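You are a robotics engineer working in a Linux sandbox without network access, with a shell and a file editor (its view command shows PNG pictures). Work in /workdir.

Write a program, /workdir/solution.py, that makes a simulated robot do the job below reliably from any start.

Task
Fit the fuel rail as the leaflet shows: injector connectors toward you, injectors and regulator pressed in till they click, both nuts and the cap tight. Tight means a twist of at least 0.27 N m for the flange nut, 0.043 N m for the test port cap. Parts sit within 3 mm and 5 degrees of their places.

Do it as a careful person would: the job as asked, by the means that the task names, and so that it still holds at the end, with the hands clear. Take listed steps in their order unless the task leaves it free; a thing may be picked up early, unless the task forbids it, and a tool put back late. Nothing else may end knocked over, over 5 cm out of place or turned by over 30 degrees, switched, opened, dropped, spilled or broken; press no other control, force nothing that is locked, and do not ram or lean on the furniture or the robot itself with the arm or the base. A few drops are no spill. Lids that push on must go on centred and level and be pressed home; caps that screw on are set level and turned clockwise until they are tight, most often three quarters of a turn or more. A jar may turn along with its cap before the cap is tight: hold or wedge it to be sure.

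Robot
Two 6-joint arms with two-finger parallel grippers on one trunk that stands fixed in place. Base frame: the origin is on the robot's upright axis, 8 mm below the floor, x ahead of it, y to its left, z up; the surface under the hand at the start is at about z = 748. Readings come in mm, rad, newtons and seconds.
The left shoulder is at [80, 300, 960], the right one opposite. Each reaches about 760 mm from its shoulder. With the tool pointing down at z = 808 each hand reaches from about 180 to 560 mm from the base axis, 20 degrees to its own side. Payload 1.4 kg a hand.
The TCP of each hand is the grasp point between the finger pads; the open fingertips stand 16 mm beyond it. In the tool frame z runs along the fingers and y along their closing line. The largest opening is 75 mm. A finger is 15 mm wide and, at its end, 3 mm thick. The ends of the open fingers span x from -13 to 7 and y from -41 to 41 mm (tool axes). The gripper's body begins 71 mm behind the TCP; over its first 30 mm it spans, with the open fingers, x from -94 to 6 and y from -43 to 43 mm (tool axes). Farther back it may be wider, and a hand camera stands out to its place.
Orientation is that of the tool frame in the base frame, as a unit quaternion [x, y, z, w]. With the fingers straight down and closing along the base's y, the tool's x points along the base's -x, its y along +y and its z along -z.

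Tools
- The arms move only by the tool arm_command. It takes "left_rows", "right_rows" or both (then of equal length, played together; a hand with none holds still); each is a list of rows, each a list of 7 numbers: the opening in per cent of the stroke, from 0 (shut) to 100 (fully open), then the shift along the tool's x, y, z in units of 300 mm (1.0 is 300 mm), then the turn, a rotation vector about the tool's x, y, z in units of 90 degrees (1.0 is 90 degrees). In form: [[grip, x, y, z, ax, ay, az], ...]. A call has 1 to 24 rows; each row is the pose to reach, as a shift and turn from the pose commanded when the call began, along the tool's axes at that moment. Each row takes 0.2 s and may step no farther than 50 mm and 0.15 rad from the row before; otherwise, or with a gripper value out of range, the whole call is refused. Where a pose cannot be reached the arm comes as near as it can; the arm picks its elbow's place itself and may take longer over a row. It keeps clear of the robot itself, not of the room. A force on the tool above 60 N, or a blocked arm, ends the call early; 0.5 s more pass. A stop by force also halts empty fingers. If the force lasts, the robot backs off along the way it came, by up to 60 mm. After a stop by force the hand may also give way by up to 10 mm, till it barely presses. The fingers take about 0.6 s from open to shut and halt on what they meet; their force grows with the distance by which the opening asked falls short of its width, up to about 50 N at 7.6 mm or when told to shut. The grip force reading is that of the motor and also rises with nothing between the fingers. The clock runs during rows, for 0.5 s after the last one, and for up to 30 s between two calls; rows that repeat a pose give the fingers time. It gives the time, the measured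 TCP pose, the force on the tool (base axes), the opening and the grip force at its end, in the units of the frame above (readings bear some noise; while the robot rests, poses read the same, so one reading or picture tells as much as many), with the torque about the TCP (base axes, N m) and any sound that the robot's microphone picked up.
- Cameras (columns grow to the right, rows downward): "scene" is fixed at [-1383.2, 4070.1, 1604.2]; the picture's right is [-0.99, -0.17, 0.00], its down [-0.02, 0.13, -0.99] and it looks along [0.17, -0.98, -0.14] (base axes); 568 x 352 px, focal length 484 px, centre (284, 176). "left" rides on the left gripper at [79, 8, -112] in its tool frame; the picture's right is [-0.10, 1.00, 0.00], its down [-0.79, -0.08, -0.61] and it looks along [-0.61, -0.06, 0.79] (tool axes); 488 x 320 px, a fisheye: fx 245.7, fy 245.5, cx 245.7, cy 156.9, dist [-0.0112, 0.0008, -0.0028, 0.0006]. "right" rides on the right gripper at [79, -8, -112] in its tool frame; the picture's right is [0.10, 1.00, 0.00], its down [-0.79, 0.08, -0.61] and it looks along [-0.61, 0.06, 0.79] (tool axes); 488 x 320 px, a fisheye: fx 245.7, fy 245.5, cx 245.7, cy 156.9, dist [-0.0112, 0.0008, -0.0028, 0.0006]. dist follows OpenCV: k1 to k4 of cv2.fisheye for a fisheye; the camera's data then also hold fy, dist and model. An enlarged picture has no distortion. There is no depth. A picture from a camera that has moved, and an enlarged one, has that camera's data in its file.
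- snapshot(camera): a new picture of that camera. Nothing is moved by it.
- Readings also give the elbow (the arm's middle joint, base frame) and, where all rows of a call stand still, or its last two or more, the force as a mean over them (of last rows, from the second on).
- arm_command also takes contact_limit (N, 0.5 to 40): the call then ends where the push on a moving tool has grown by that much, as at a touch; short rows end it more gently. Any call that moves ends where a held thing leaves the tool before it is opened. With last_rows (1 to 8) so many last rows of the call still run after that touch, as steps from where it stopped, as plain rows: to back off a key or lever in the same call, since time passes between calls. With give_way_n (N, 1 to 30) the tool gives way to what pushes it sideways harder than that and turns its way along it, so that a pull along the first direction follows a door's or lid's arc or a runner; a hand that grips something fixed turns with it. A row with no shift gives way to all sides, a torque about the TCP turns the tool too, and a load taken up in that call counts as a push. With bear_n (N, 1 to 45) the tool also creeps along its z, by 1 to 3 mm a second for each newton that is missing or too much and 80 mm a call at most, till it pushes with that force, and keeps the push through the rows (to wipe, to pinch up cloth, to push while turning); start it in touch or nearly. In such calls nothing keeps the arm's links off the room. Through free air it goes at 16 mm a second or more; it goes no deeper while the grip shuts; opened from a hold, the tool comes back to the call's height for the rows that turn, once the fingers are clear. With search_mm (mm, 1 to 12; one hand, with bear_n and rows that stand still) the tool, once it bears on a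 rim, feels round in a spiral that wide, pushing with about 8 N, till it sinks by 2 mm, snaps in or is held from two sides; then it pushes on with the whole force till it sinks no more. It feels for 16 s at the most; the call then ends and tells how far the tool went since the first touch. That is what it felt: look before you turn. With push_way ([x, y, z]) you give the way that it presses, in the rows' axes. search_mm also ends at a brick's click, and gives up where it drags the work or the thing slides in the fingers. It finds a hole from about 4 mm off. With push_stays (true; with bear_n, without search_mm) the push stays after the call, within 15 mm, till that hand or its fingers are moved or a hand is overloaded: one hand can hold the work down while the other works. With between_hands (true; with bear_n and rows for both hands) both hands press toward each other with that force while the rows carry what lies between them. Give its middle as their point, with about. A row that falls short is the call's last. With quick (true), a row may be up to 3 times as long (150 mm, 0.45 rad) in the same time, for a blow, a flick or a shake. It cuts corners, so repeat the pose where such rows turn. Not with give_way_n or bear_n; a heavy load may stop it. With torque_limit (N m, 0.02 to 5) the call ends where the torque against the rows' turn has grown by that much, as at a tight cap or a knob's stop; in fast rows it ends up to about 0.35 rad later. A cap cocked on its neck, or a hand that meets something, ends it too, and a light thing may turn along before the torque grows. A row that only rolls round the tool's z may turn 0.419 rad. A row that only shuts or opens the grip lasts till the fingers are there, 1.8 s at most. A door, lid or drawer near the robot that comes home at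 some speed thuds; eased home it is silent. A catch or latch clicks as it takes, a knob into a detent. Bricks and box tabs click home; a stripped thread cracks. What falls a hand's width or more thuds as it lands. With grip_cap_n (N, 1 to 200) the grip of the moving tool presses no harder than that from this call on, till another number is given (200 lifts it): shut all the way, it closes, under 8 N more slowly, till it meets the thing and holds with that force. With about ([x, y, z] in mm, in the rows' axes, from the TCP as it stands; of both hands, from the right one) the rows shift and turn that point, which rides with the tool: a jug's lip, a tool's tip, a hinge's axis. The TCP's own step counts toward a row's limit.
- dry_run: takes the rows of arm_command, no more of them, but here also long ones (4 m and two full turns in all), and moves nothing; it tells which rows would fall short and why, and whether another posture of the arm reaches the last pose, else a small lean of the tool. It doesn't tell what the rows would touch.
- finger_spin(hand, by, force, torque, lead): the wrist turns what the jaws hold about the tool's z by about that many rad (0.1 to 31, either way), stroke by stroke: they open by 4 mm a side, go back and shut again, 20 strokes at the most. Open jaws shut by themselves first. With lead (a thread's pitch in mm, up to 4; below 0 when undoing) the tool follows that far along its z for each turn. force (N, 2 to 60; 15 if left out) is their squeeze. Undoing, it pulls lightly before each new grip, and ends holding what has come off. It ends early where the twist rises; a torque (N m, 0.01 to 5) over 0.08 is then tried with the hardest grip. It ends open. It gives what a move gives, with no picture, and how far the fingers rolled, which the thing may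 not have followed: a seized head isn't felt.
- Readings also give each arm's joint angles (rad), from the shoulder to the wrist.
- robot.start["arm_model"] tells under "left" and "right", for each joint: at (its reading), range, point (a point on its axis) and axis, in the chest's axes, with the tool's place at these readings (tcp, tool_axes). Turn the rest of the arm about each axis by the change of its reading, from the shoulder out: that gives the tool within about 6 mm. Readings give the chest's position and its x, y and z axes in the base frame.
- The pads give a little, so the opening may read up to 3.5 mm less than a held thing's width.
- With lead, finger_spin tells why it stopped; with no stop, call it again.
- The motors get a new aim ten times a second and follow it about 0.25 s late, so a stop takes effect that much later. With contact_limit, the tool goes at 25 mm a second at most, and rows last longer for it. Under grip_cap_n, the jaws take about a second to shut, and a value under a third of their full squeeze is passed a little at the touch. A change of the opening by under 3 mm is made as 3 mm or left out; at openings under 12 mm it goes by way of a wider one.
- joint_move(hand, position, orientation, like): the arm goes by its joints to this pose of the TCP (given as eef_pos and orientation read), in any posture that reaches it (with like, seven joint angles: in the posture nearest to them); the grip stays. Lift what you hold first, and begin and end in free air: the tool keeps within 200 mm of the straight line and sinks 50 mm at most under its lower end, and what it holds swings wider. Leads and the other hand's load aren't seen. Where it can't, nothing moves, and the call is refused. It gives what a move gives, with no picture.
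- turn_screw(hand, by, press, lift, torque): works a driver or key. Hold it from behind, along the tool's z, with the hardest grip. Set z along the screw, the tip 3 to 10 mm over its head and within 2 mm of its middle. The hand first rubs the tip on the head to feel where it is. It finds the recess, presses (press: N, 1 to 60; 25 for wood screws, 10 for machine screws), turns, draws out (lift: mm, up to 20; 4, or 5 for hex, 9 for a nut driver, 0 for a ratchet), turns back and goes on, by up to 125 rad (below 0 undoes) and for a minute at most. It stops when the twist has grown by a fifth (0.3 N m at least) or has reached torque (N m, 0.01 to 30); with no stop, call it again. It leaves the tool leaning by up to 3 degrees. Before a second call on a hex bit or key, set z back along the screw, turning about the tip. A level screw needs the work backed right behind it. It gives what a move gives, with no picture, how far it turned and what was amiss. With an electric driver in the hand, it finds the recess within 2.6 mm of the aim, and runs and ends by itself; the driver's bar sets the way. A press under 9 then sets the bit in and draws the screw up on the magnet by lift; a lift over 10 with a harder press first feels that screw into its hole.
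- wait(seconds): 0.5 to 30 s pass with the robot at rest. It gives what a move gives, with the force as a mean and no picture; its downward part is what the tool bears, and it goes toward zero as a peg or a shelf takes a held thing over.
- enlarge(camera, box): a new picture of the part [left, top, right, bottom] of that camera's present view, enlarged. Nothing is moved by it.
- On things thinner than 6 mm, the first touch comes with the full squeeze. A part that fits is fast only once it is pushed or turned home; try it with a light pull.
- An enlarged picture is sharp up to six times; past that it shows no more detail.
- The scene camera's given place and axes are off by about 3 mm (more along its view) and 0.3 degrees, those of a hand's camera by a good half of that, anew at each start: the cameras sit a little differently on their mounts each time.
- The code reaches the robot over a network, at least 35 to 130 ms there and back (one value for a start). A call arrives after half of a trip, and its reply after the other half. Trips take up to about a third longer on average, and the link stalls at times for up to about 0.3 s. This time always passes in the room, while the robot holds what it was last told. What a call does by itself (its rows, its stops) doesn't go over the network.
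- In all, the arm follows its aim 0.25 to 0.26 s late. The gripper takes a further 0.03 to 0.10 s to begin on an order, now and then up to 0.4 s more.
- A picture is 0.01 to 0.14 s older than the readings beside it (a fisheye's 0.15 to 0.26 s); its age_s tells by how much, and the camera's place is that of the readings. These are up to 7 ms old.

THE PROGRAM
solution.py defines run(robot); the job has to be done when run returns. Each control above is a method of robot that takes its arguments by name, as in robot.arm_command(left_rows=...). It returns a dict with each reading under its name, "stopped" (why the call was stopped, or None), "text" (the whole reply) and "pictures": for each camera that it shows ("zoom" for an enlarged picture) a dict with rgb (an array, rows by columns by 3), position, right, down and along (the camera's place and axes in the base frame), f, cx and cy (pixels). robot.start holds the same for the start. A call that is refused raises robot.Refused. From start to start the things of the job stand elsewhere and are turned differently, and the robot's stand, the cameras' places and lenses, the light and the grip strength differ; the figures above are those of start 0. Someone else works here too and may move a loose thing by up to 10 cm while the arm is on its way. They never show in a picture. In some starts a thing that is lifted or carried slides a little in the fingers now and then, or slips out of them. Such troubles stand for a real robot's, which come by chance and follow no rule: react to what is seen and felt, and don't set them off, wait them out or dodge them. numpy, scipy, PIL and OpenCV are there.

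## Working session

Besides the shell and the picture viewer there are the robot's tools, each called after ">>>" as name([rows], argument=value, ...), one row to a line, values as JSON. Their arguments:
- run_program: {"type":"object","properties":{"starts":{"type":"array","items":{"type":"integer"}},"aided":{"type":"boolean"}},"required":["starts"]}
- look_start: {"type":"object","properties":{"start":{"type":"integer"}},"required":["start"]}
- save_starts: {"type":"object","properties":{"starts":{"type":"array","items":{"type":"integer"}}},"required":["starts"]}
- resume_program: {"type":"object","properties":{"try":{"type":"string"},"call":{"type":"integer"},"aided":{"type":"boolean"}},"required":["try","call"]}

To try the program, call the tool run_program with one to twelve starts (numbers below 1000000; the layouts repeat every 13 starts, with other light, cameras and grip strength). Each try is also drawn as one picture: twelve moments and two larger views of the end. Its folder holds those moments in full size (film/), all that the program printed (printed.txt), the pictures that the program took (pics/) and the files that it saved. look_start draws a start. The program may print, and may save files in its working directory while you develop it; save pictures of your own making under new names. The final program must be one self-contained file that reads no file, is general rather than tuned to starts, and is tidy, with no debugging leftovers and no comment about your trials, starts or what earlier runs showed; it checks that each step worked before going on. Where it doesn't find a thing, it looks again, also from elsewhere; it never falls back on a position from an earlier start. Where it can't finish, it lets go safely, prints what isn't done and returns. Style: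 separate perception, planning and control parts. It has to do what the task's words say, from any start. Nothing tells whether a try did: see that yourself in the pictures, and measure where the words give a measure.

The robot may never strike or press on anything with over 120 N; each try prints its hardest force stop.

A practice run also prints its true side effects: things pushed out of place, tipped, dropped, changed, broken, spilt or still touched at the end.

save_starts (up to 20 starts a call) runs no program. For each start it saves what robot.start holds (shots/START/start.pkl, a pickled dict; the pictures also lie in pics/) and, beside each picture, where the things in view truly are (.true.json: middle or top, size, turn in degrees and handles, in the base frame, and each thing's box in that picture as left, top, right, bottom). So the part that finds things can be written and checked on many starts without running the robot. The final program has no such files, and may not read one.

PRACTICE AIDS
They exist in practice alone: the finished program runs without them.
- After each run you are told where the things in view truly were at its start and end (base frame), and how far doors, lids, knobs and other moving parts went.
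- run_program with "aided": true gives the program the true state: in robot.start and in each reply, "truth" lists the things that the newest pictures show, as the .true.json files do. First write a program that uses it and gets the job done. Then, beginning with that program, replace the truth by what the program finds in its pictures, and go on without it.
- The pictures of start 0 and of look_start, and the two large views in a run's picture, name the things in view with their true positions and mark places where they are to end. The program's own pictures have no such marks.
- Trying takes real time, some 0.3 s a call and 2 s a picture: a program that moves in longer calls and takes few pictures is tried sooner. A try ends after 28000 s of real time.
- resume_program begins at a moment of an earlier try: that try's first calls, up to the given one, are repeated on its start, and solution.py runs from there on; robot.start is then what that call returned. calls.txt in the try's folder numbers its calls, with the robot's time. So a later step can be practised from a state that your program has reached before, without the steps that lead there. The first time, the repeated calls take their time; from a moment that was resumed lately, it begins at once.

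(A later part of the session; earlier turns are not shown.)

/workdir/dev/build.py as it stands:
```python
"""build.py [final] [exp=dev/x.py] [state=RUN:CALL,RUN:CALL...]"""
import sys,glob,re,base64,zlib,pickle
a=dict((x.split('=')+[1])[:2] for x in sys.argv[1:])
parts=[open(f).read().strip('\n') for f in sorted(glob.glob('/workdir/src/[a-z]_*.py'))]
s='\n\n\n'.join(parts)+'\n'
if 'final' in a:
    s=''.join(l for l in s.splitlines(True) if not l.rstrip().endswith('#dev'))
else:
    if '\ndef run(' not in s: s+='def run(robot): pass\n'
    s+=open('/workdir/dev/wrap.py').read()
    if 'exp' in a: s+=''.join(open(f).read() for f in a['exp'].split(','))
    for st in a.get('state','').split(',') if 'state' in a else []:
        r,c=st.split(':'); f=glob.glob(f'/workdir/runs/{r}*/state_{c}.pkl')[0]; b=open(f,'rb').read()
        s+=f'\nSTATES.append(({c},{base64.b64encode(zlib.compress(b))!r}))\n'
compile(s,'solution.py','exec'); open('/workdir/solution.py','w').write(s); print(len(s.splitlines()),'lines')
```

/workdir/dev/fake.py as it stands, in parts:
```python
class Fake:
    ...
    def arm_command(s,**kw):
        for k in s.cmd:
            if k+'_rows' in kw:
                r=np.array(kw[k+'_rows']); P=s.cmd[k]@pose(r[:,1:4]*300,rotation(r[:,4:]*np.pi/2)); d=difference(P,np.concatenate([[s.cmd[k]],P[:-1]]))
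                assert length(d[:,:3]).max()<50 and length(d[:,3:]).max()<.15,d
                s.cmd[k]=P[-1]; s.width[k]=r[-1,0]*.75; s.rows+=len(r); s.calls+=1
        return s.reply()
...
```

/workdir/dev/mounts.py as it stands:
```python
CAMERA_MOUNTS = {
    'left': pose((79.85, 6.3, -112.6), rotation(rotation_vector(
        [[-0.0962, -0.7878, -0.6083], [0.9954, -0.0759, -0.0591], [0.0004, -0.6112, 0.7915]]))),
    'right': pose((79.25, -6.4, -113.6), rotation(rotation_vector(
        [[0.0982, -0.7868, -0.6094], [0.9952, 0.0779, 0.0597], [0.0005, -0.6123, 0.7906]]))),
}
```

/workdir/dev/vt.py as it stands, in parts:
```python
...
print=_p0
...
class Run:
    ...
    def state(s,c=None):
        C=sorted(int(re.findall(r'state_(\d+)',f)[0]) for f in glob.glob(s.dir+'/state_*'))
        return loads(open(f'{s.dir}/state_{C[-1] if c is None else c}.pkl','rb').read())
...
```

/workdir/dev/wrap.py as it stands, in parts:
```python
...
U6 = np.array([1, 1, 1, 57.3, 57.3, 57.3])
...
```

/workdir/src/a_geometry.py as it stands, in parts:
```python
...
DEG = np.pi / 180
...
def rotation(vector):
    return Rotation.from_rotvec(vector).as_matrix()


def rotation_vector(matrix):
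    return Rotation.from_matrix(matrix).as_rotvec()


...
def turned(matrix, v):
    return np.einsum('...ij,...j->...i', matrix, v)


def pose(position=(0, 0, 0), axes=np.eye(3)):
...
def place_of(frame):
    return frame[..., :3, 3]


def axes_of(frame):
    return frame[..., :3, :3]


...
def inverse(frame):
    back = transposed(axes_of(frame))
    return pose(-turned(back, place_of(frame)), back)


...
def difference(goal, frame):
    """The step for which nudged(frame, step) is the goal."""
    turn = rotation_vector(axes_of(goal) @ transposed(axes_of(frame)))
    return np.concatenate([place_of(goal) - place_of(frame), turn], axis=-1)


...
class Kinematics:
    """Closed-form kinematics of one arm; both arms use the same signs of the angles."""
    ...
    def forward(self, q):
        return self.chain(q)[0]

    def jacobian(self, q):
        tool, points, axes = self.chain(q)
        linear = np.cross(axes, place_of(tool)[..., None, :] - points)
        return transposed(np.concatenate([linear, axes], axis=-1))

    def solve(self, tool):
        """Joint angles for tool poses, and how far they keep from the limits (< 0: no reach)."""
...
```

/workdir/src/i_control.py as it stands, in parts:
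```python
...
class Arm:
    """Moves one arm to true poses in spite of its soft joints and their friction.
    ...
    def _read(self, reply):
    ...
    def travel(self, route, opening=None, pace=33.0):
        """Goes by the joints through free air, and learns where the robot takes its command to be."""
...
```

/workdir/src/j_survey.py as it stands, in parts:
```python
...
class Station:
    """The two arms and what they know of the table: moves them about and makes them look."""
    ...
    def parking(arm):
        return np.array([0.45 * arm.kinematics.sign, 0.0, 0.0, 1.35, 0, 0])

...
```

View /workdir/pics/a.png

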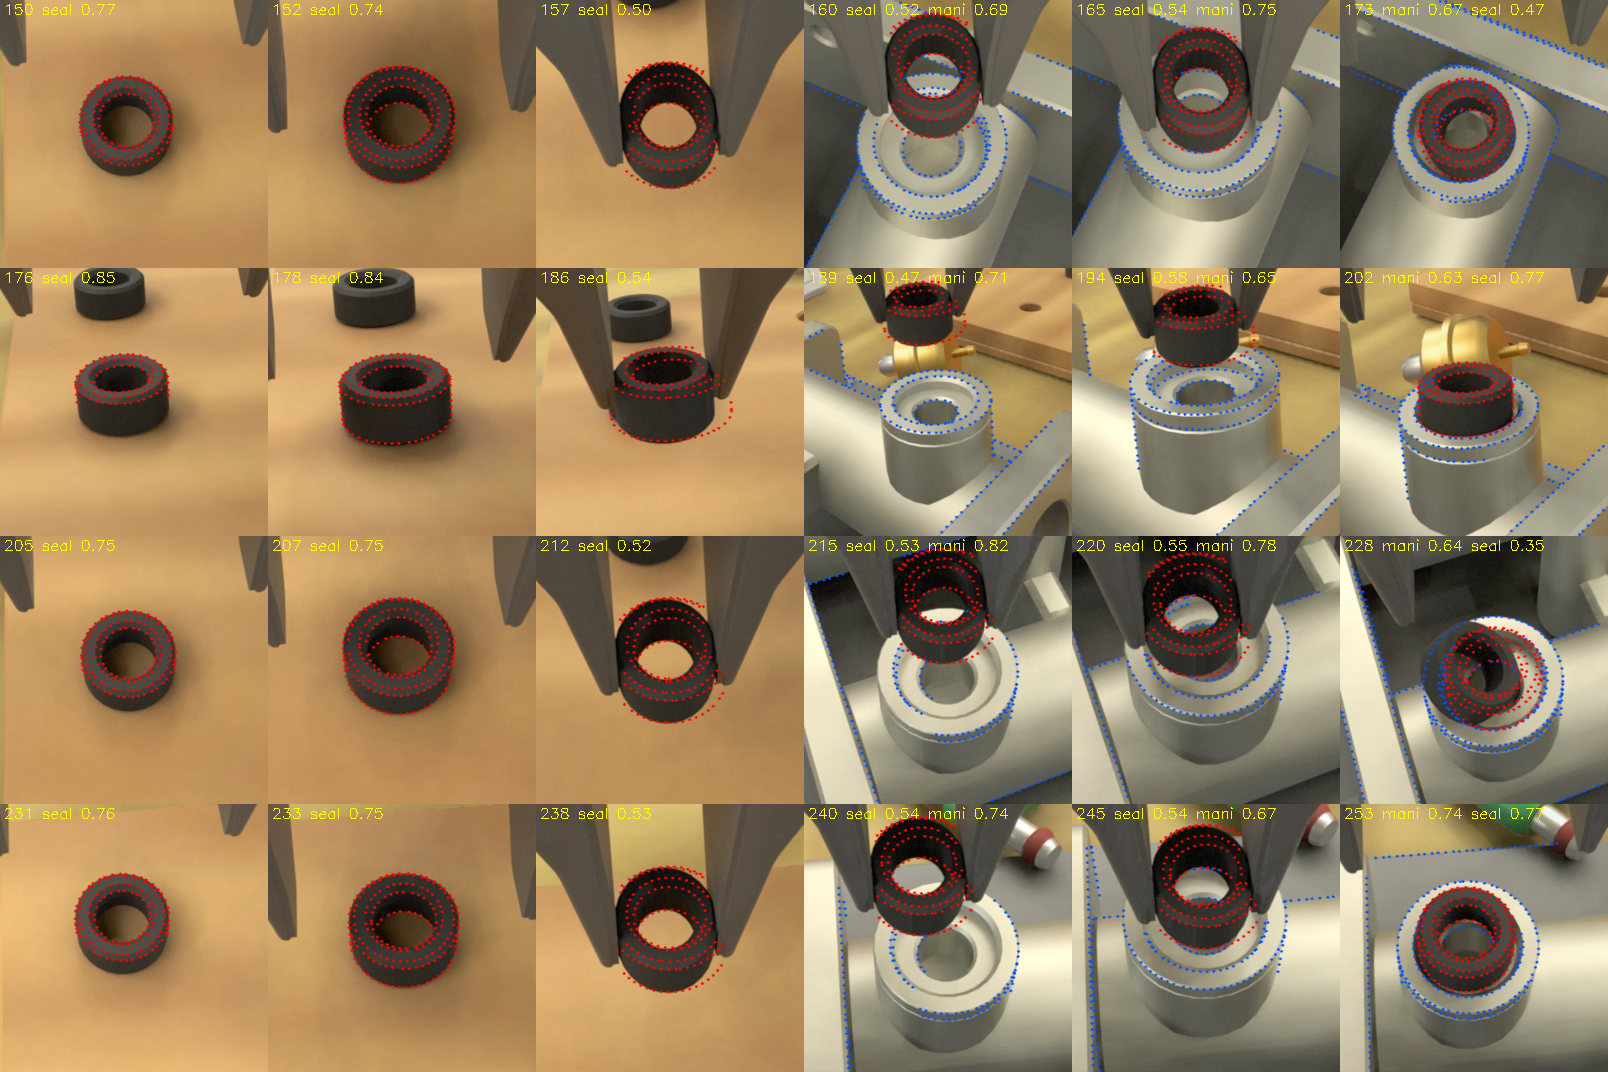

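```bash
cd /workdir && cat > dev/fol.py <<'E'
exec(open('/workdir/dev/vt.py').read())
R=Run(sys.argv[1]); lo,hi=int(sys.argv[2]),int(sys.argv[3]); side=sys.argv[4] if len(sys.argv)>4 else 'left'
S=Run('025_start22').state(); arm=S.arms[side]; kin=arm.kinematics; cmd=arm.command; pc=kin.solve(cmd)[0]; pq=arm.q
for e in R.log:
    if e['name']=='arm_command' and side+'_rows' in e['kw']:
        r=np.array(e['kw'][side+'_rows']); cmd=cmd@pose(r[-1,1:4]*300,rotation(r[-1,4:]*np.pi/2))
        arm.column=None; arm._read(e['reply']); c=kin.solve(cmd)[0]
        if lo<=e['call']<=hi: print(e['call'],'%2d'%len(r),'dcmd',(c-pc)/DEG,'dq',(arm.q-pq)/DEG,'lag',(c-arm.q)/DEG)
        pc,pq=c,arm.q
E
python3 dev/fol.py 027 149 226 | sed 's/  */ /g'
```

```text
149 13 dcmd [-13.98 26.97 21.37 -31.88 1.49 30.63] dq [-13.72 26.34 21.17 -30.52 1.31 29.24] lag [ 0.04 0.54 0.34 -0.9 0.42 0.86]
151 8 dcmd [ 0.75 3.68 2.11 -5.75 -0.14 0.45] dq [ 0.72 4.05 2.31 -6.21 0.08 0.94] lag [ 0.07 0.17 0.14 -0.43 0.19 0.37]
153 7 dcmd [ 0.04 2.07 0.86 -2.88 -0.09 0.05] dq [-0.07 1.7 1.01 -2.81 -0.08 -0.02] lag [ 0.18 0.54 -0.01 -0.5 0.18 0.43]
154 1 dcmd [ 0. 0. 0. -0. 0. 0.] dq [ 0.09 0.3 -0.19 0.13 0.02 0.02] lag [ 0.09 0.24 0.18 -0.63 0.16 0.41]
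155 3 dcmd [0. 0. 0. 0. 0. 0.] dq [-0.01 0.02 -0.07 0.08 -0.01 -0. ] lag [ 0.1 0.22 0.25 -0.72 0.17 0.41]
156 10 dcmd [ 0.01 -4. -1.89 6.04 0. 0.01] dq [-0.1 -3.52 -1.71 5.31 0.02 -0.11] lag [ 0.21 -0.26 0.07 0.01 0.15 0.53]
158 24 dcmd [-45.54 14.64 -38.52 18.06 2.41 60.58] dq [-45.3 14.24 -38.38 18.22 2.07 60.05] lag [-0.03 0.14 -0.07 -0.15 0.49 1.06]
159 12 dcmd [ -9.71 16.18 -25.72 9.39 0.47 14.66] dq [ -9.82 16.16 -26.03 8.9 0.5 15.06] lag [0.09 0.16 0.24 0.33 0.47 0.66]
161 6 dcmd [ 0.12 0.97 2.01 -3.48 -0.09 0.12] dq [ 0.2 1.01 1.59 -2.21 -0.02 0.22] lag [ 0.01 0.12 0.66 -0.93 0.39 0.56]
162 2 dcmd [-0.04 0.25 -0.57 0.32 0. -0.04] dq [ 0.01 0.18 -0.13 0. 0. -0. ] lag [-0.04 0.19 0.22 -0.62 0.39 0.52]
163 2 dcmd [-0.05 0.19 -0.64 0.45 0. -0.05] dq [-0.08 0.31 -0.92 0.1 -0.01 -0.02] lag [-0.01 0.08 0.5 -0.27 0.4 0.48]
164 2 dcmd [-0.04 -0.68 1.33 -0.64 0. -0.05] dq [-0.02 -0.15 0.47 -0.08 0. 0.02] lag [-0.04 -0.45 1.35 -0.84 0.4 0.42]
166 4 dcmd [ 0.01 0.35 -0.34 -0.39 -0.33 0. ] dq [-0.08 -0.01 0.72 -0.54 -0. -0.11] lag [ 0.05 -0.09 0.3 -0.69 0.07 0.53]
167 2 dcmd [-0.04 0.37 -0.74 0.38 0. -0.04] dq [ 0.16 0.27 -1.36 0.1 -0.03 0.14] lag [-0.15 0.01 0.92 -0.41 0.1 0.35]
168 2 dcmd [-0.03 -1.08 2.76 -1.67 0. -0.03] dq [-0.1 -0.33 2.34 -0.87 0.03 -0.01] lag [-0.07 -0.74 1.33 -1.21 0.08 0.33]
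169 2 dcmd [-0.04 0.54 -1.77 1.23 0. -0.04] dq [ 0. 0.13 -1.4 0.26 0. -0.02] lag [-0.11 -0.34 0.96 -0.24 0.08 0.32]
170 7 dcmd [-0. 0.27 1.25 -1.13 -0. -0. ] dq [-0.15 -0.1 1.77 -0.59 0. 0.01] lag [ 0.04 0.03 0.45 -0.78 0.07 0.31]
171 3 dcmd [0. 0. 0. 0. 0. 0.] dq [-0.02 0.09 -0.12 0. 0.02 -0.01] lag [ 0.05 -0.06 0.57 -0.78 0.05 0.31]
172 10 dcmd [-0.81 -1.68 -7.28 9.13 0.05 -1.45] dq [-0.66 -1.56 -6.68 7.91 -0.03 -0.63] lag [-0.1 -0.17 -0.02 0.44 0.12 -0.51]
174 24 dcmd [ 49.62 -41.81 64.89 -45.02 -19.13 -54.07] dq [ 49.25 -41.9 64.4 -42.22 -18.14 -53.78] lag [ 0.27 -0.08 0.47 -2.36 -0.87 -0.81]
175 10 dcmd [ 15.26 -10.3 34.61 -30.92 -5.76 -16.86] dq [ 15.16 -10.84 34.9 -32.1 -6.02 -17.41] lag [ 0.37 0.46 0.17 -1.18 -0.62 -0.26]
177 8 dcmd [-2.06 8.31 -2.48 -6.33 1.91 -1.58] dq [-1.61 8.43 -1.98 -7.1 0.87 -1.22] lag [-0.09 0.34 -0.33 -0.41 0.42 -0.62]
179 7 dcmd [-1.08 3.93 -0.96 -3.21 0.53 -0.98] dq [-1.19 4. -1.01 -3.37 0.62 -1.16] lag [ 0.02 0.26 -0.29 -0.25 0.34 -0.44]
180 2 dcmd [-0.08 -0.3 0.23 0.05 0.04 -0.07] dq [ 0.02 -0.11 0.1 -0.03 -0.01 -0.02] lag [-0.08 0.07 -0.15 -0.17 0.39 -0.49]
181 2 dcmd [-0.08 -0.22 0.19 0.01 0.04 -0.07] dq [-0.19 -0.29 0.19 -0.21 0.1 -0.11] lag [ 0.04 0.15 -0.16 0.05 0.33 -0.45]
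182 2 dcmd [ 0.05 -0.04 0.26 -0.2 -0.03 0.05] dq [0. 0.02 0.01 0.02 0.01 0. ] lag [ 0.09 0.08 0.09 -0.17 0.29 -0.4 ]
183 1 dcmd [-0. 0. -0. -0. 0. -0.] dq [ 0. -0.13 0.19 -0.03 0.1 -0.07] lag [ 0.08 0.22 -0.1 -0.14 0.19 -0.33]
184 3 dcmd [-0. -0. -0. 0. 0. -0.] dq [-0.01 -0.01 0.01 -0.09 0.02 -0.04] lag [ 0.09 0.24 -0.11 -0.05 0.18 -0.29]
185 10 dcmd [-0.01 -5.78 -1.47 7.87 0. -0.01] dq [ 0.13 -5.67 -1.45 7.32 -0. -0.08] lag [-0.04 0.13 -0.13 0.5 0.18 -0.22]
187 24 dcmd [-61.23 25.36 -62.42 31.52 20.21 -30.48] dq [-61.24 25.19 -63.06 33.52 20.19 -30.41] lag [-0.03 0.3 0.5 -1.5 0.2 -0.29]
188 6 dcmd [ 0.67 12.58 -9.03 -3.56 -1.09 1.1 ] dq [ 0.62 12.81 -9.31 -3.57 -0.31 0.07] lag [ 0.01 0.07 0.78 -1.49 -0.58 0.74]
190 6 dcmd [-0.32 1.74 0.93 -2.26 0.4 -0.44] dq [-0.27 1.4 1.64 -3.23 0.01 0. ] lag [-0.03 0.41 0.07 -0.52 -0.19 0.3 ]
191 2 dcmd [-0.14 0.14 -0.64 0.5 0.08 -0.12] dq [-0.2 0.21 -0.54 -0.01 0.02 -0. ] lag [ 0.03 0.34 -0.03 -0.02 -0.12 0.19]
192 2 dcmd [-0.01 -0.27 0.37 -0.1 0.01 -0.01] dq [ 0.06 -0.08 0.03 0.02 -0.02 0.01] lag [-0.05 0.15 0.31 -0.14 -0.1 0.17]
193 2 dcmd [-0.01 -0.23 0.4 -0.17 0. -0.01] dq [-0.07 -0.01 0.09 -0.02 0.01 0.01] lag [ 0.02 -0.06 0.62 -0.28 -0.1 0.15]
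195 4 dcmd [ 0.05 0.11 0.68 -0.8 0.01 0.14] dq [ 0.09 -0.03 1.27 -0.6 -0.01 -0.01] lag [-0.02 0.08 0.02 -0.48 -0.08 0.3 ]
196 2 dcmd [ 0.02 0.49 -1.47 0.98 -0.01 0.02] dq [-0.01 0.16 -1.34 0.01 -0.01 -0.03] lag [ 0.01 0.4 -0.11 0.49 -0.08 0.34]
197 2 dcmd [ 0.03 -0.46 1.55 -1.09 -0.02 0.02] dq [ 0.1 -0.13 1.35 -0.02 -0. 0.02] lag [-0.06 0.07 0.1 -0.58 -0.1 0.34]
198 2 dcmd [ 0.02 0.48 -1.52 1.04 -0.01 0.02] dq [-0. 0.16 -1.19 -0.01 0. -0. ] lag [-0.04 0.39 -0.24 0.47 -0.12 0.37]
199 7 dcmd [ 0. 0.47 0.55 -1.01 -0. 0. ] dq [-0.01 0.61 0.07 -0.01 0. -0.02] lag [-0.02 0.25 0.24 -0.53 -0.12 0.38]
200 3 dcmd [0. 0. 0. 0. 0. 0.] dq [-0.06 0.26 -0.65 0.03 0.02 0.03] lag [ 0.04 -0.01 0.89 -0.56 -0.14 0.35]
201 10 dcmd [-0.5 -8.59 7.07 2.15 0.68 -0.98] dq [-0.46 -8.06 7.18 1.53 0.16 -0.11] lag [-0. -0.54 0.77 0.06 0.38 -0.52]
203 24 dcmd [48.97 -2.52 8.59 29.01 -3.37 24.36] dq [48.89 -3.98 10.2 28.36 -2.57 23.04] lag [ 0.08 0.93 -0.84 0.7 -0.41 0.79]
204 4 dcmd [ 1.14 0.29 0.36 0.16 -0.06 0.55] dq [ 1.03 0.4 0.07 0.22 -0.12 0.58] lag [ 0.19 0.82 -0.55 0.64 -0.36 0.77]
206 8 dcmd [ 0.08 3.19 0.77 -5.07 0.35 0.07] dq [ 0.13 3.72 0.02 -3.98 -0.08 0.19] lag [ 0.14 0.29 0.2 -0.45 0.08 0.64]
208 7 dcmd [-0.08 1.57 0.98 -2.55 -0.21 -0.17] dq [-0.01 1.37 1.13 -2.43 -0. -0. ] lag [ 0.07 0.5 0.05 -0.56 -0.13 0.47]
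209 1 dcmd [ 0. 0. 0. -0. 0. 0.] dq [-0.02 0.13 0.01 -0.1 0. -0.01] lag [ 0.09 0.37 0.04 -0.47 -0.13 0.47]
210 3 dcmd [0. 0. 0. 0. 0. 0.] dq [-0.09 -0. 0. 0. 0.01 0.01] lag [ 0.17 0.37 0.04 -0.47 -0.14 0.46]
211 10 dcmd [-0.01 -3.1 -2.03 5.27 0. -0.01] dq [-0.01 -2.63 -2.01 4.61 -0.01 -0. ] lag [ 0.17 -0.09 0.02 0.19 -0.13 0.46]
213 24 dcmd [ -30.54 1.58 -13.13 10.82 -0.79 -125.93] dq [ -30.49 1.25 -14.01 12.63 -0.71 -125.06] lag [ 0.12 0.24 0.9 -1.63 -0.21 -0.41]
214 3 dcmd [ 0.01 0.46 1.32 -1.78 -0. 0.02] dq [ 0.05 0.58 1.39 -2.43 -0.02 -0.03] lag [ 0.08 0.12 0.82 -0.98 -0.2 -0.36]
216 7 dcmd [ 0.14 1.36 1.32 -2.67 0.41 0.25] dq [ 0.23 0.88 1.97 -2.82 0.01 0.04] lag [-0.01 0.6 0.18 -0.82 0.2 -0.15]
217 2 dcmd [ 0.09 0.31 -0.39 0.08 -0. 0.09] dq [ 0.01 0.34 -0.25 0.13 0. -0.02] lag [ 0.06 0.57 0.04 -0.86 0.2 -0.05]
218 2 dcmd [ 0.08 0.22 -0.53 0.31 -0. 0.08] dq [ 0.01 0.29 -0.34 0.29 0. 0. ] lag [ 0.14 0.5 -0.15 -0.84 0.19 0.03]
219 2 dcmd [ 0.08 0.19 -0.63 0.44 -0. 0.08] dq [ 0.08 0.39 -0.8 0.86 -0.03 -0.02] lag [ 0.14 0.3 0.02 -1.26 0.22 0.13]
221 4 dcmd [ 0.29 0.48 -0.02 -0.5 -0.29 0.54] dq [ 0.12 0.29 -0.07 -0.01 0.02 0. ] lag [ 0.31 0.49 0.07 -1.75 -0.09 0.67]
222 2 dcmd [ 0. 0.48 -0.68 0.19 -0. 0. ] dq [ 0.08 0.48 -0.76 0.75 -0.09 0.07] lag [ 0.24 0.5 0.15 -2.31 0. 0.61]
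223 2 dcmd [-0.03 0.52 -0.83 0.31 0. -0.03] dq [ 0.01 0.29 -0.55 0.61 -0.09 0.11] lag [ 0.19 0.72 -0.13 -2.6 0.1 0.46]
224 2 dcmd [-0.01 0.62 -1. 0.38 0. -0.01] dq [-0.02 0.93 -1.72 1.85 -0.01 0. ] lag [ 0.2 0.41 0.59 -4.07 0.1 0.45]
225 7 dcmd [ 0. 0.44 0.61 -1.05 -0. 0. ] dq [ 0.03 0.05 0.12 -0.07 -0.01 0.09] lag [ 0.18 0.8 1.08 -5.05 0.11 0.37]
226 3 dcmd [0. 0. 0. 0. 0. 0.] dq [-0.1 -0.17 0.08 2.96 -0.49 0.01] lag [ 0.27 0.96 1. -8.01 0.6 0.35]
```

```bash
cd /workdir && cat dev/x2.py dev/x3.py dev/exp2.py | head -80; cat > /tmp/t.py <<'E'
exec(open('/workdir/dev/vt.py').read())
for n in (14,16,21):
  R=Run(f'025_start{n}'); S=R.state()
  for side in ('left','right'):
    arm=S.arms[side]; kin=arm.kinematics; arm.column=None; arm._read(R.log[0]['reply']); cmd=kin.forward(arm.q); k=0; out=[]
    for e in R.log:
        if e['name']=='arm_command' and side+'_rows' in e['kw']:
            r=np.array(e['kw'][side+'_rows']); cmd=cmd@pose(r[-1,1:4]*300,rotation(r[-1,4:]*np.pi/2)); k+=1
            arm.column=None; arm._read(e['reply'])
            if np.abs(arm.q-S.parking(arm)).max()<.02: out.append((k,difference(cmd,kin.forward(arm.q))*U6))
    for k,d in out[::max(1,len(out)//4)]: print(n,side,k,d)
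E
python3 /tmp/t.py
```

```text
def experiment(robot, job):
    A = Arm(robot, 'left'); rng = np.random.default_rng(1); D0 = A.DEAD_BAND.copy()
    B = Arm(robot, 'right'); B.travel([Station.parking(B)]); poses = []
    while len(poses) < 7:
        T = pose(rng.uniform([380, -100, 900], [620, 300, 930]), rot(2, rng.uniform(-1.3, .5)) @ rot(1, -rng.uniform(.2, .8)) @ np.diag([-1., 1, -1]) @ rot(2, rng.uniform(-.5, .5)))
        if A.model.solve(np.array([T, shifted(T, 45 * Z)]))[1].min() > .1: poses.append(T)
    for name, ds, rev, g in (('none', 0, .25, .8), ('ff', 1, .25, .7), ('ff fast', 1, .1, .7), ('ff slow', 1, .6, .7), ('ff g.4', 1, .25, .4)):
        A.DEAD_BAND, A.REVERSAL = D0 * ds, rev * DEG; E = []
        for T in poses:
            A.travel([A.model.solve(shifted(T, 40 * Z))[0]]); e = [np.r_[A.shortfall(), 0]]
            for k, h in enumerate((28, 19, 12, 7, 3, 0, -8)):
                A.glide(shifted(T, h * Z), trimming=g if k else 0); e.append(np.r_[A.shortfall(), length(difference(A.tool, A.intended_tool)[3:]) / DEG])
            E.append(e)
        E = np.array(E); dbg(name, 'xy', np.sqrt((E[..., :2] ** 2).sum(-1).mean(0)), 'z', np.sqrt((E[..., 2] ** 2).mean(0)), 'rot', E[:, -1, 3].mean())
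        E = []
        for T in poses[:4]:
            turn = lambda a: turned_about(T, place_of(T), rot(2, a * DEG))
            if A.model.solve(np.array([turn(-20), turn(20)]))[1].min() < .05: continue
            A.travel([A.model.solve(turn(-20))[0]]); A.glide(turn(20), pace=25); A.glide(turn(20), trimming=0); e = []
            for k, a in enumerate((17, 10, -20, -17, -10, 20)):
                A.glide(turn(a), pace=25); e.append(A.shortfall())
            E.append(e)
        dbg('   stroke', len(E), np.sqrt((np.array(E) ** 2).sum(-1).mean(0)))

def experiment(robot, job):
    S = Station(robot)
    for arm in S.arms.values(): arm.travel([S.parking(arm)])
    arm = S.arms['left']; S.calibrate(arm); checkpoint(S, 'calibrated')
    M = S.world.manifold
    S.world.things = [make('unknown', shifted(M.frame, -50 * Z), 1.0)]
    S.view(M.point(LANDMARKS[[0, 1, 2, 4]]), (200, 240), steepness=1, arms=[arm])
    q0 = arm.intended.copy()
    for k in range(110):
        amp = np.array([.45, .45, .5, .8, .8, .9]) * DEG * (1 if k < 70 else .45)
        q = q0 + amp * np.sin(2 * np.pi * k / np.array([27, 19, 23, 17, 21, 25.]))
        arm.play([q, q])
        note('loop', q=arm.q, intended=q, way=arm.way, cmd=arm.kinematics.solve(arm.command)[0], picture=arm.look(M.point(LANDMARKS[[0, 1, 2, 4, 7, 10]]), 25))
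    checkpoint(S, 'end')
CAM={'left':pose([79.7,6.2,-112.7],[[-0.0962,-0.7878,-0.6083],[0.9954,-0.0759,-0.0591],[0.0004,-0.6112,0.7915]]),'right':pose([79.3,-6.3,-113.7],[[0.0982,-0.7868,-0.6094],[0.9952,0.0779,0.0597],[0.0005,-0.6123,0.7906]])}
for c in CAM.values(): c[:3,:3]=Rotation.from_matrix(c[:3,:3]).as_matrix()
OFF={'left':np.array([-1.6,.4,-.4,-.1,.75,2.83])*DEG,'right':np.array([-1.1,.3,0,2.9,-.86,1.74])*DEG}
def truecam(A,T): return A.k.forward(A.k.solve(T)[0]+OFF[A.side])@CAM[A.side]
def look(A,P,az,el,dist):
    best=None
    for off in (-.3,-.15,-.42):
      for roll in (0,20,-20,40,-40,60,-60,90,-90,120,-120):
        a,e,r=np.radians([az,el,roll]); d=np.array([np.cos(e)*np.cos(a),np.cos(e)*np.sin(a),-np.sin(e)]); right=np.array([-np.sin(a),np.cos(a),0])
        T=pose(P-d*dist,np.stack([right,np.cross(d,right),d],1)@rot(2,r)@rot(0,off))@inverse(CAM[A.side])
        q,m=A.k.solve(T)
        pts=carry(T,[[x,y,z] for x,z in((6,16),(-95,-55),(10,-55),(90,-110),(-44,-160)) for y in(-62,62)])
        low=np.where((pts[:,0]>440)&(np.abs(pts[:,1]+60)<230),925,np.where(pts[:,1]<-430,915,825))
        if m>.08 and (pts[:,2]>low).all() and pts[:,0].max()<730: return A.k.forward(q-OFF[A.side])
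def shot(A,P,size,**tags):
    c=truecam(A,A.meas()); l=(P-place_of(c))@axes_of(c); r=np.hypot(*l[:2]); th=np.arctan2(r,l[2]); u,v=np.array([245.7,156.9])+245.6*th*l[:2]/r
    h=np.clip(size/2/length(l)*245,33,150); u=np.clip(u,h,488-h); v=np.clip(v,h,320-h)
    r=A.r.enlarge(camera=A.side,box=[int(x) for x in(u-h,v-h,u+h,v+h)])
    LOG.append(dict(kind='pic',side=A.side,pic=r['pictures']['zoom'],truth=r.get('truth'),state={k:v for k,v in A.last.items() if k not in('pictures','truth')},**tags))
def run(robot):
    AR={s:Arm(robot,s) for s in('left','right')}
    jobs=[('left',[('seal',[448,273,783],45),('seal',[384,270,783],45),('iblock',[482,236,770],330)]),('left',[('inj',[504,381,759],105)]),('left',[('inj',[665,383,759],105),('inj',[682,211,759],105)]),
      ('left',[('railL',[400,90,780],130),('tabL',[425,42,785],110)]),('right',[('railR',[418,-195,780],130),('tabR',[440,-138,785],110),('rail',[411,-49,773],420)]),
      ('right',[('spacer',[414,-302,783],50),('nut',[417,-371,774],40),('nut',[481,-368,774],40),('cap',[550,-365,778],40),('pblock',[511,-332,765],330)]),('right',[('reg',[384,-466,768],85),('driver',[555,-490,810],200)])]
    for side,items in jobs:
        A=AR[side]; P=np.array(items[0][1],float); n=0
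        for az,el in((0,85),(0,55),(0,30),(50,45),(-50,45),(85,30),(-85,30),(90,60),(-90,60),(140,65),(-140,65),(30,18),(-30,18)):
            for dist in(210,250,300,360):
                T=look(A,P,az,el,dist)
                if T is not None: break
            if T is None: continue
            mid=A.k.forward((A.k.solve(T)[0]+A.k.solve(A.cmd)[0])/2); mid[2,3]=max(mid[2,3],min(mid[2,3]+60,990))
            A.move(mid,hold=0); A.move(T); n+=1
            for name,p,size in items: shot(A,np.array(p,float),size,name=name,at=p,stance=(side,items[0][0],az,el))
        print(items[0][0],n); A.move(pose([380,330*A.k.sign,980],DOWN))
    pickle.dump(LOG,open('log.pkl','wb'))
14 left 1 [ 0.68  1.7   0.66  0.35 -0.48  0.77]
14 left 26 [-0.86 -1.29  0.01 -0.71 -0.09  0.65]
14 left 33 [-2.14 -0.29  0.4   0.22  0.61  0.81]
14 left 44 [-3.05  0.57 -0.26  0.24  0.35 -0.55]
14 left 58 [-2.15 -1.05  0.39 -0.06  0.37  0.46]
14 right 1 [ 1.85 -1.5  -0.59 -0.36 -0.2  -0.45]
14 right 21 [-1.7   2.39  0.6   0.66  0.18 -0.44]
14 right 61 [-0.94  2.09  0.44  0.53  0.14 -0.52]
14 right 99 [-44.67  21.54 -35.47   8.14   4.95  -6.06]
16 left 1 [ 2.7  -0.81  1.55 -0.2  -0.9   0.58]
16 left 26 [-0.31 -1.14  1.26 -0.52 -0.02  0.54]
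16 left 66 [-2.02  0.4  -0.43  0.25  0.56 -0.46]
16 left 77 [-2.33  0.91  0.74  0.43  0.4  -0.67]
16 right 1 [ 0.2  -2.89  0.24 -0.49 -0.45  0.25]
16 right 29 [-1.27  1.47  1.02  0.48 -0.09 -0.36]
16 right 51 [-1.42 -1.    0.96 -0.44  0.53  0.57]
16 right 68 [-2.48  0.03  0.91 -0.42  0.58 -0.42]
16 right 116 [ 0.04  2.83  2.75  0.61 -0.14 -0.26]
21 left 1 [ 2.07 -0.37  0.9  -0.05 -0.78  0.62]
21 left 24 [-1.48 -1.64  0.82 -0.42  0.15  0.49]
21 left 56 [-2.1   0.01  1.42  0.3   0.27  0.57]
21 left 76 [-3.18  1.04  0.5   0.44  0.36 -0.65]
21 left 89 [-1.23 -1.53  0.5  -0.32  0.    0.61]
21 right 1 [ 1.12 -1.76  1.   -0.48 -0.68  0.27]
21 right 35 [-3.51 -0.93 -0.63 -0.51  0.7   0.41]
21 right 47 [-2.32  0.88 -0.24 -0.27  0.36 -0.57]
21 right 61 [  17.11  -31.82 -108.68   28.89   35.32  -36.37]
21 right 104 [  17.5   -33.79 -110.11   29.04   35.53  -36.21]
```

```bash
cd /workdir && cat > dev/x5.py <<'E'

def experiment(robot, job):
    A = Arm(robot, 'left'); B = Arm(robot, 'right'); B.travel([Station.parking(B)])
    kin = A.kinematics; cmd = [kin.forward(A.q)]; D = {}
    def send(tag, poses, exact=False, **kw):
        st = inverse(cmd[0]) @ np.array(poses)
        rows = np.column_stack([np.full(len(st), 100.), place_of(st) / 300, rotation_vector(axes_of(st)) / (np.pi / 2)])
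        if exact: rows[:, 1:] = 0
        r = robot.arm_command(left_rows=rows.tolist(), **kw); cmd[0] = poses[-1]; A.column = None; A._read(r)
        D.setdefault(tag, []).append((kin.solve(cmd[0])[0], A.q, r['t'], A.force))
    q0 = np.array([-.4, .35, -.1, 1.0, .1, .1]); qs = A.q
    send('go', kin.forward(np.linspace(qs, q0, 14)[1:])); q = q0
    d = np.array([1, 1, 1, -1, 1, 1]) * DEG
    def ramp(tag, step, n, hold, lead=1, sign=1, **kw):
        nonlocal q
        for s in (sign, -sign):
            q1 = q + s * 2 * d; send('pre', kin.forward(np.linspace(q, q1, 5)[1:])); q = q1
            for k in range(n):
                q1 = q + s * step * d
                send(tag, kin.forward(np.vstack([np.linspace(q, q1, lead + 1)[1:]] + [q1] * hold)), **kw); q = q1
    ramp('s.5h0', .5, 14, 0, 2); ramp('s.5h1', .5, 14, 1, 2); ramp('s.5h6', .5, 14, 6, 2); ramp('s.5slow', .5, 14, 0, 10); ramp('s.1h1', .1, 14, 1, 1)
    ramp('contact', .5, 14, 1, 2, contact_limit=35)
    ramp('quick', .5, 14, 1, 2, quick=True)
    for k in range(8):
        q1 = q + d; send('mv', kin.forward(np.linspace(q, q1, 5)[1:])); q = q1
        for j in range(2): send('mv', [cmd[0]], exact=True)
        r = robot.wait(seconds=2); A.column = None; A._read(r); D['mv'].append((q, A.q, r['t'], A.force))
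        for j in range(2): send('mv', [cmd[0] @ pose(1e-6 * Z)])
    pickle.dump(D, open('D.pkl', 'wb'))
E
python3 dev/build.py exp=dev/x5.py
```

```text
2445 lines
```

>>> run_program(starts=[22])

```text
start 22: the program ran to its end; ended at 370 s after 260 calls; force stops 0; side effects: none; picture: runs/028_start22/film.png
truly, at the start (base frame, mm): injector seal middle [334.0, 389.0, 765.0], turned -104.0 degrees; injector seal middle [389.0, 375.0, 765.0], turned -104.0 degrees; injector seal middle [444.0, 362.0, 765.0], turned -104.0 degrees; injector seal middle [498.0, 348.0, 765.0], turned -104.0 degrees; fuel rail middle [358.0, 47.0, 757.0], turned -83.0 degrees; rail spacer middle [445.0, -245.0, 766.0], turned -84.0 degrees; rail spacer middle [501.0, -240.0, 766.0], turned -84.0 degrees; green injector middle [291.0, 458.0, 744.0], turned -171.0 degrees; green injector middle [606.0, 213.0, 744.0], turned -24.0 degrees; green injector middle [481.0, 238.0, 745.0], turned 83.0 degrees; green injector middle [353.0, 498.0, 744.0], turned 121.0 degrees; flange nut middle [451.0, -305.0, 758.0], turned -84.0 degrees; flange nut middle [507.0, -300.0, 758.0], turned -84.0 degrees; pressure regulator middle [569.0, -160.0, 752.0], turned -55.0 degrees; test port cap middle [568.0, -293.0, 761.0], turned -84.0 degrees; nut driver middle [464.0, -421.0, 804.0], turned -109.0 degrees
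truly, at the end (base frame, mm): injector seal middle [334.0, 389.0, 765.0], turned -104.0 degrees; injector seal middle [389.0, 375.0, 765.0], turned -104.0 degrees; injector seal middle [444.0, 362.0, 765.0], turned -104.0 degrees; injector seal middle [498.0, 348.0, 765.0], turned -104.0 degrees; fuel rail middle [358.0, 47.0, 757.0], turned -83.0 degrees; rail spacer middle [445.0, -245.0, 766.0], turned -84.0 degrees; rail spacer middle [501.0, -240.0, 766.0], turned -84.0 degrees; green injector middle [291.0, 458.0, 744.0], turned -171.0 degrees; green injector middle [606.0, 213.0, 744.0], turned -24.0 degrees; green injector middle [481.0, 238.0, 745.0], turned 83.0 degrees; green injector middle [353.0, 498.0, 744.0], turned 121.0 degrees; flange nut middle [451.0, -305.0, 758.0], turned -84.0 degrees; flange nut middle [507.0, -300.0, 758.0], turned -84.0 degrees; pressure regulator middle [569.0, -160.0, 752.0], turned -55.0 degrees; test port cap middle [568.0, -293.0, 761.0], turned -84.0 degrees; injector block middle [408.0, 336.0, 748.0], turned -104.0 degrees
```

```bash
cd /workdir && cat > /tmp/t.py <<'E'
exec(open('/workdir/dev/vt.py').read())
D=pickle.load(open(glob.glob('runs/028*/D.pkl')[0],'rb')); kin=Kinematics('left')
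for k,v in D.items():
    if k in('go','pre'): continue
    c,q=np.array([x[0] for x in v]),np.array([x[1] for x in v]); lag=c-q
    if k=='mv':
        for i in range(18): print(i%6,lag[i]/DEG)
        continue
    a,b=lag[:14],lag[14:]; res=np.vstack([a-a.mean(0),b-b.mean(0)]); car=turned(kin.jacobian(q),res)*U6
    print(k,'w',np.abs(a.mean(0)-b.mean(0))/2/DEG,'b',(a.mean(0)+b.mean(0))/2/DEG,'\n    sd',res.std(0)/DEG,'cart',car.std(0),'ac',(car[1:]*car[:-1]).mean(0)/car.var(0))
E
python3 /tmp/t.py; tail -3 runs/028*/dbg.txt
```

```text
s.5h0 w [0.01 0.3  0.   0.36 0.56 0.52] b [ 0.03 -0.01 -0.02 -0.06  0.08  0.  ] 
    sd [0.08 0.21 0.25 0.18 0.08 0.15] cart [0.7  0.65 0.77 0.08 0.14 0.13] ac [ 0.55  0.52  0.19 -0.13 -0.13 -0.21]
s.5h1 w [0.01 0.32 0.04 0.38 0.52 0.46] b [ 0.01  0.04  0.05 -0.13  0.11 -0.07] 
    sd [0.1  0.16 0.24 0.17 0.14 0.13] cart [0.61 0.52 0.6  0.12 0.11 0.1 ] ac [ 0.04  0.19  0.32 -0.24 -0.39 -0.33]
s.5h6 w [0.01 0.28 0.04 0.31 0.43 0.42] b [-0.    0.01  0.21 -0.29  0.12 -0.04] 
    sd [0.09 0.17 0.21 0.19 0.13 0.14] cart [0.67 0.64 0.76 0.12 0.1  0.13] ac [ 0.31  0.22  0.39 -0.24 -0.08 -0.55]
s.5slow w [0.04 0.37 0.17 0.18 0.42 0.45] b [-0.02  0.04  0.33 -0.45  0.11 -0.06] 
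    sd [0.06 0.15 0.22 0.2  0.13 0.08] cart [0.85 0.37 0.71 0.11 0.13 0.09] ac [ 0.19  0.15 -0.01  0.24  0.32 -0.24]
s.1h1 w [0.01 0.23 0.02 0.3  0.46 0.38] b [ 0.03 -0.05  0.47 -0.46  0.16  0.01] 
    sd [0.07 0.11 0.16 0.11 0.11 0.15] cart [0.48 0.47 0.58 0.13 0.09 0.14] ac [ 0.18  0.6   0.28 -0.12  0.24  0.62]
contact w [0.03 0.32 0.02 0.42 0.51 0.52] b [ 0.06 -0.02  0.52 -0.62  0.13  0.07] 
    sd [0.09 0.16 0.19 0.17 0.1  0.14] cart [0.44 0.66 0.74 0.1  0.14 0.13] ac [ 0.31  0.44  0.19  0.02 -0.02 -0.54]
quick w [0.01 0.35 0.12 0.29 0.52 0.48] b [ 0.04 -0.01  0.65 -0.71  0.15  0.04] 
    sd [0.08 0.17 0.21 0.15 0.12 0.14] cart [0.62 0.37 0.53 0.12 0.12 0.13] ac [-0.19 -0.25  0.02 -0.01 -0.02 -0.49]
0 [ 0.29  0.26  0.87 -1.13  0.37  0.7 ]
1 [ 0.25  0.27  0.77 -1.12  0.37  0.65]
2 [ 0.25  0.27  0.77 -1.12  0.37  0.65]
3 [ 0.25  0.27  0.77 -1.12  0.37  0.65]
4 [ 0.25  0.27  0.77 -1.12  0.37  0.65]
5 [ 0.25  0.27  0.77 -1.12  0.37  0.65]
0 [-0.01  0.26  0.66 -1.2   0.74  0.51]
1 [-0.01  0.25  0.65 -1.2   0.62  0.51]
2 [-0.01  0.25  0.65 -1.2   0.62  0.51]
3 [-0.01  0.25  0.65 -1.2   0.62  0.51]
4 [-0.01  0.25  0.65 -1.2   0.62  0.51]
5 [-0.01  0.25  0.65 -1.2   0.62  0.51]
0 [ 0.05  0.27  0.79 -1.22  0.63  0.71]
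1 [ 0.05  0.26  0.79 -1.1   0.62  0.66]
2 [ 0.05  0.26  0.79 -1.1   0.62  0.66]
3 [ 0.05  0.26  0.79 -1.1   0.62  0.66]
4 [ 0.05  0.26  0.79 -1.1   0.62  0.66]
5 [ 0.05  0.26  0.79 -1.1   0.62  0.66]
[260] wall 163 cpu 1 calls wall 163
```

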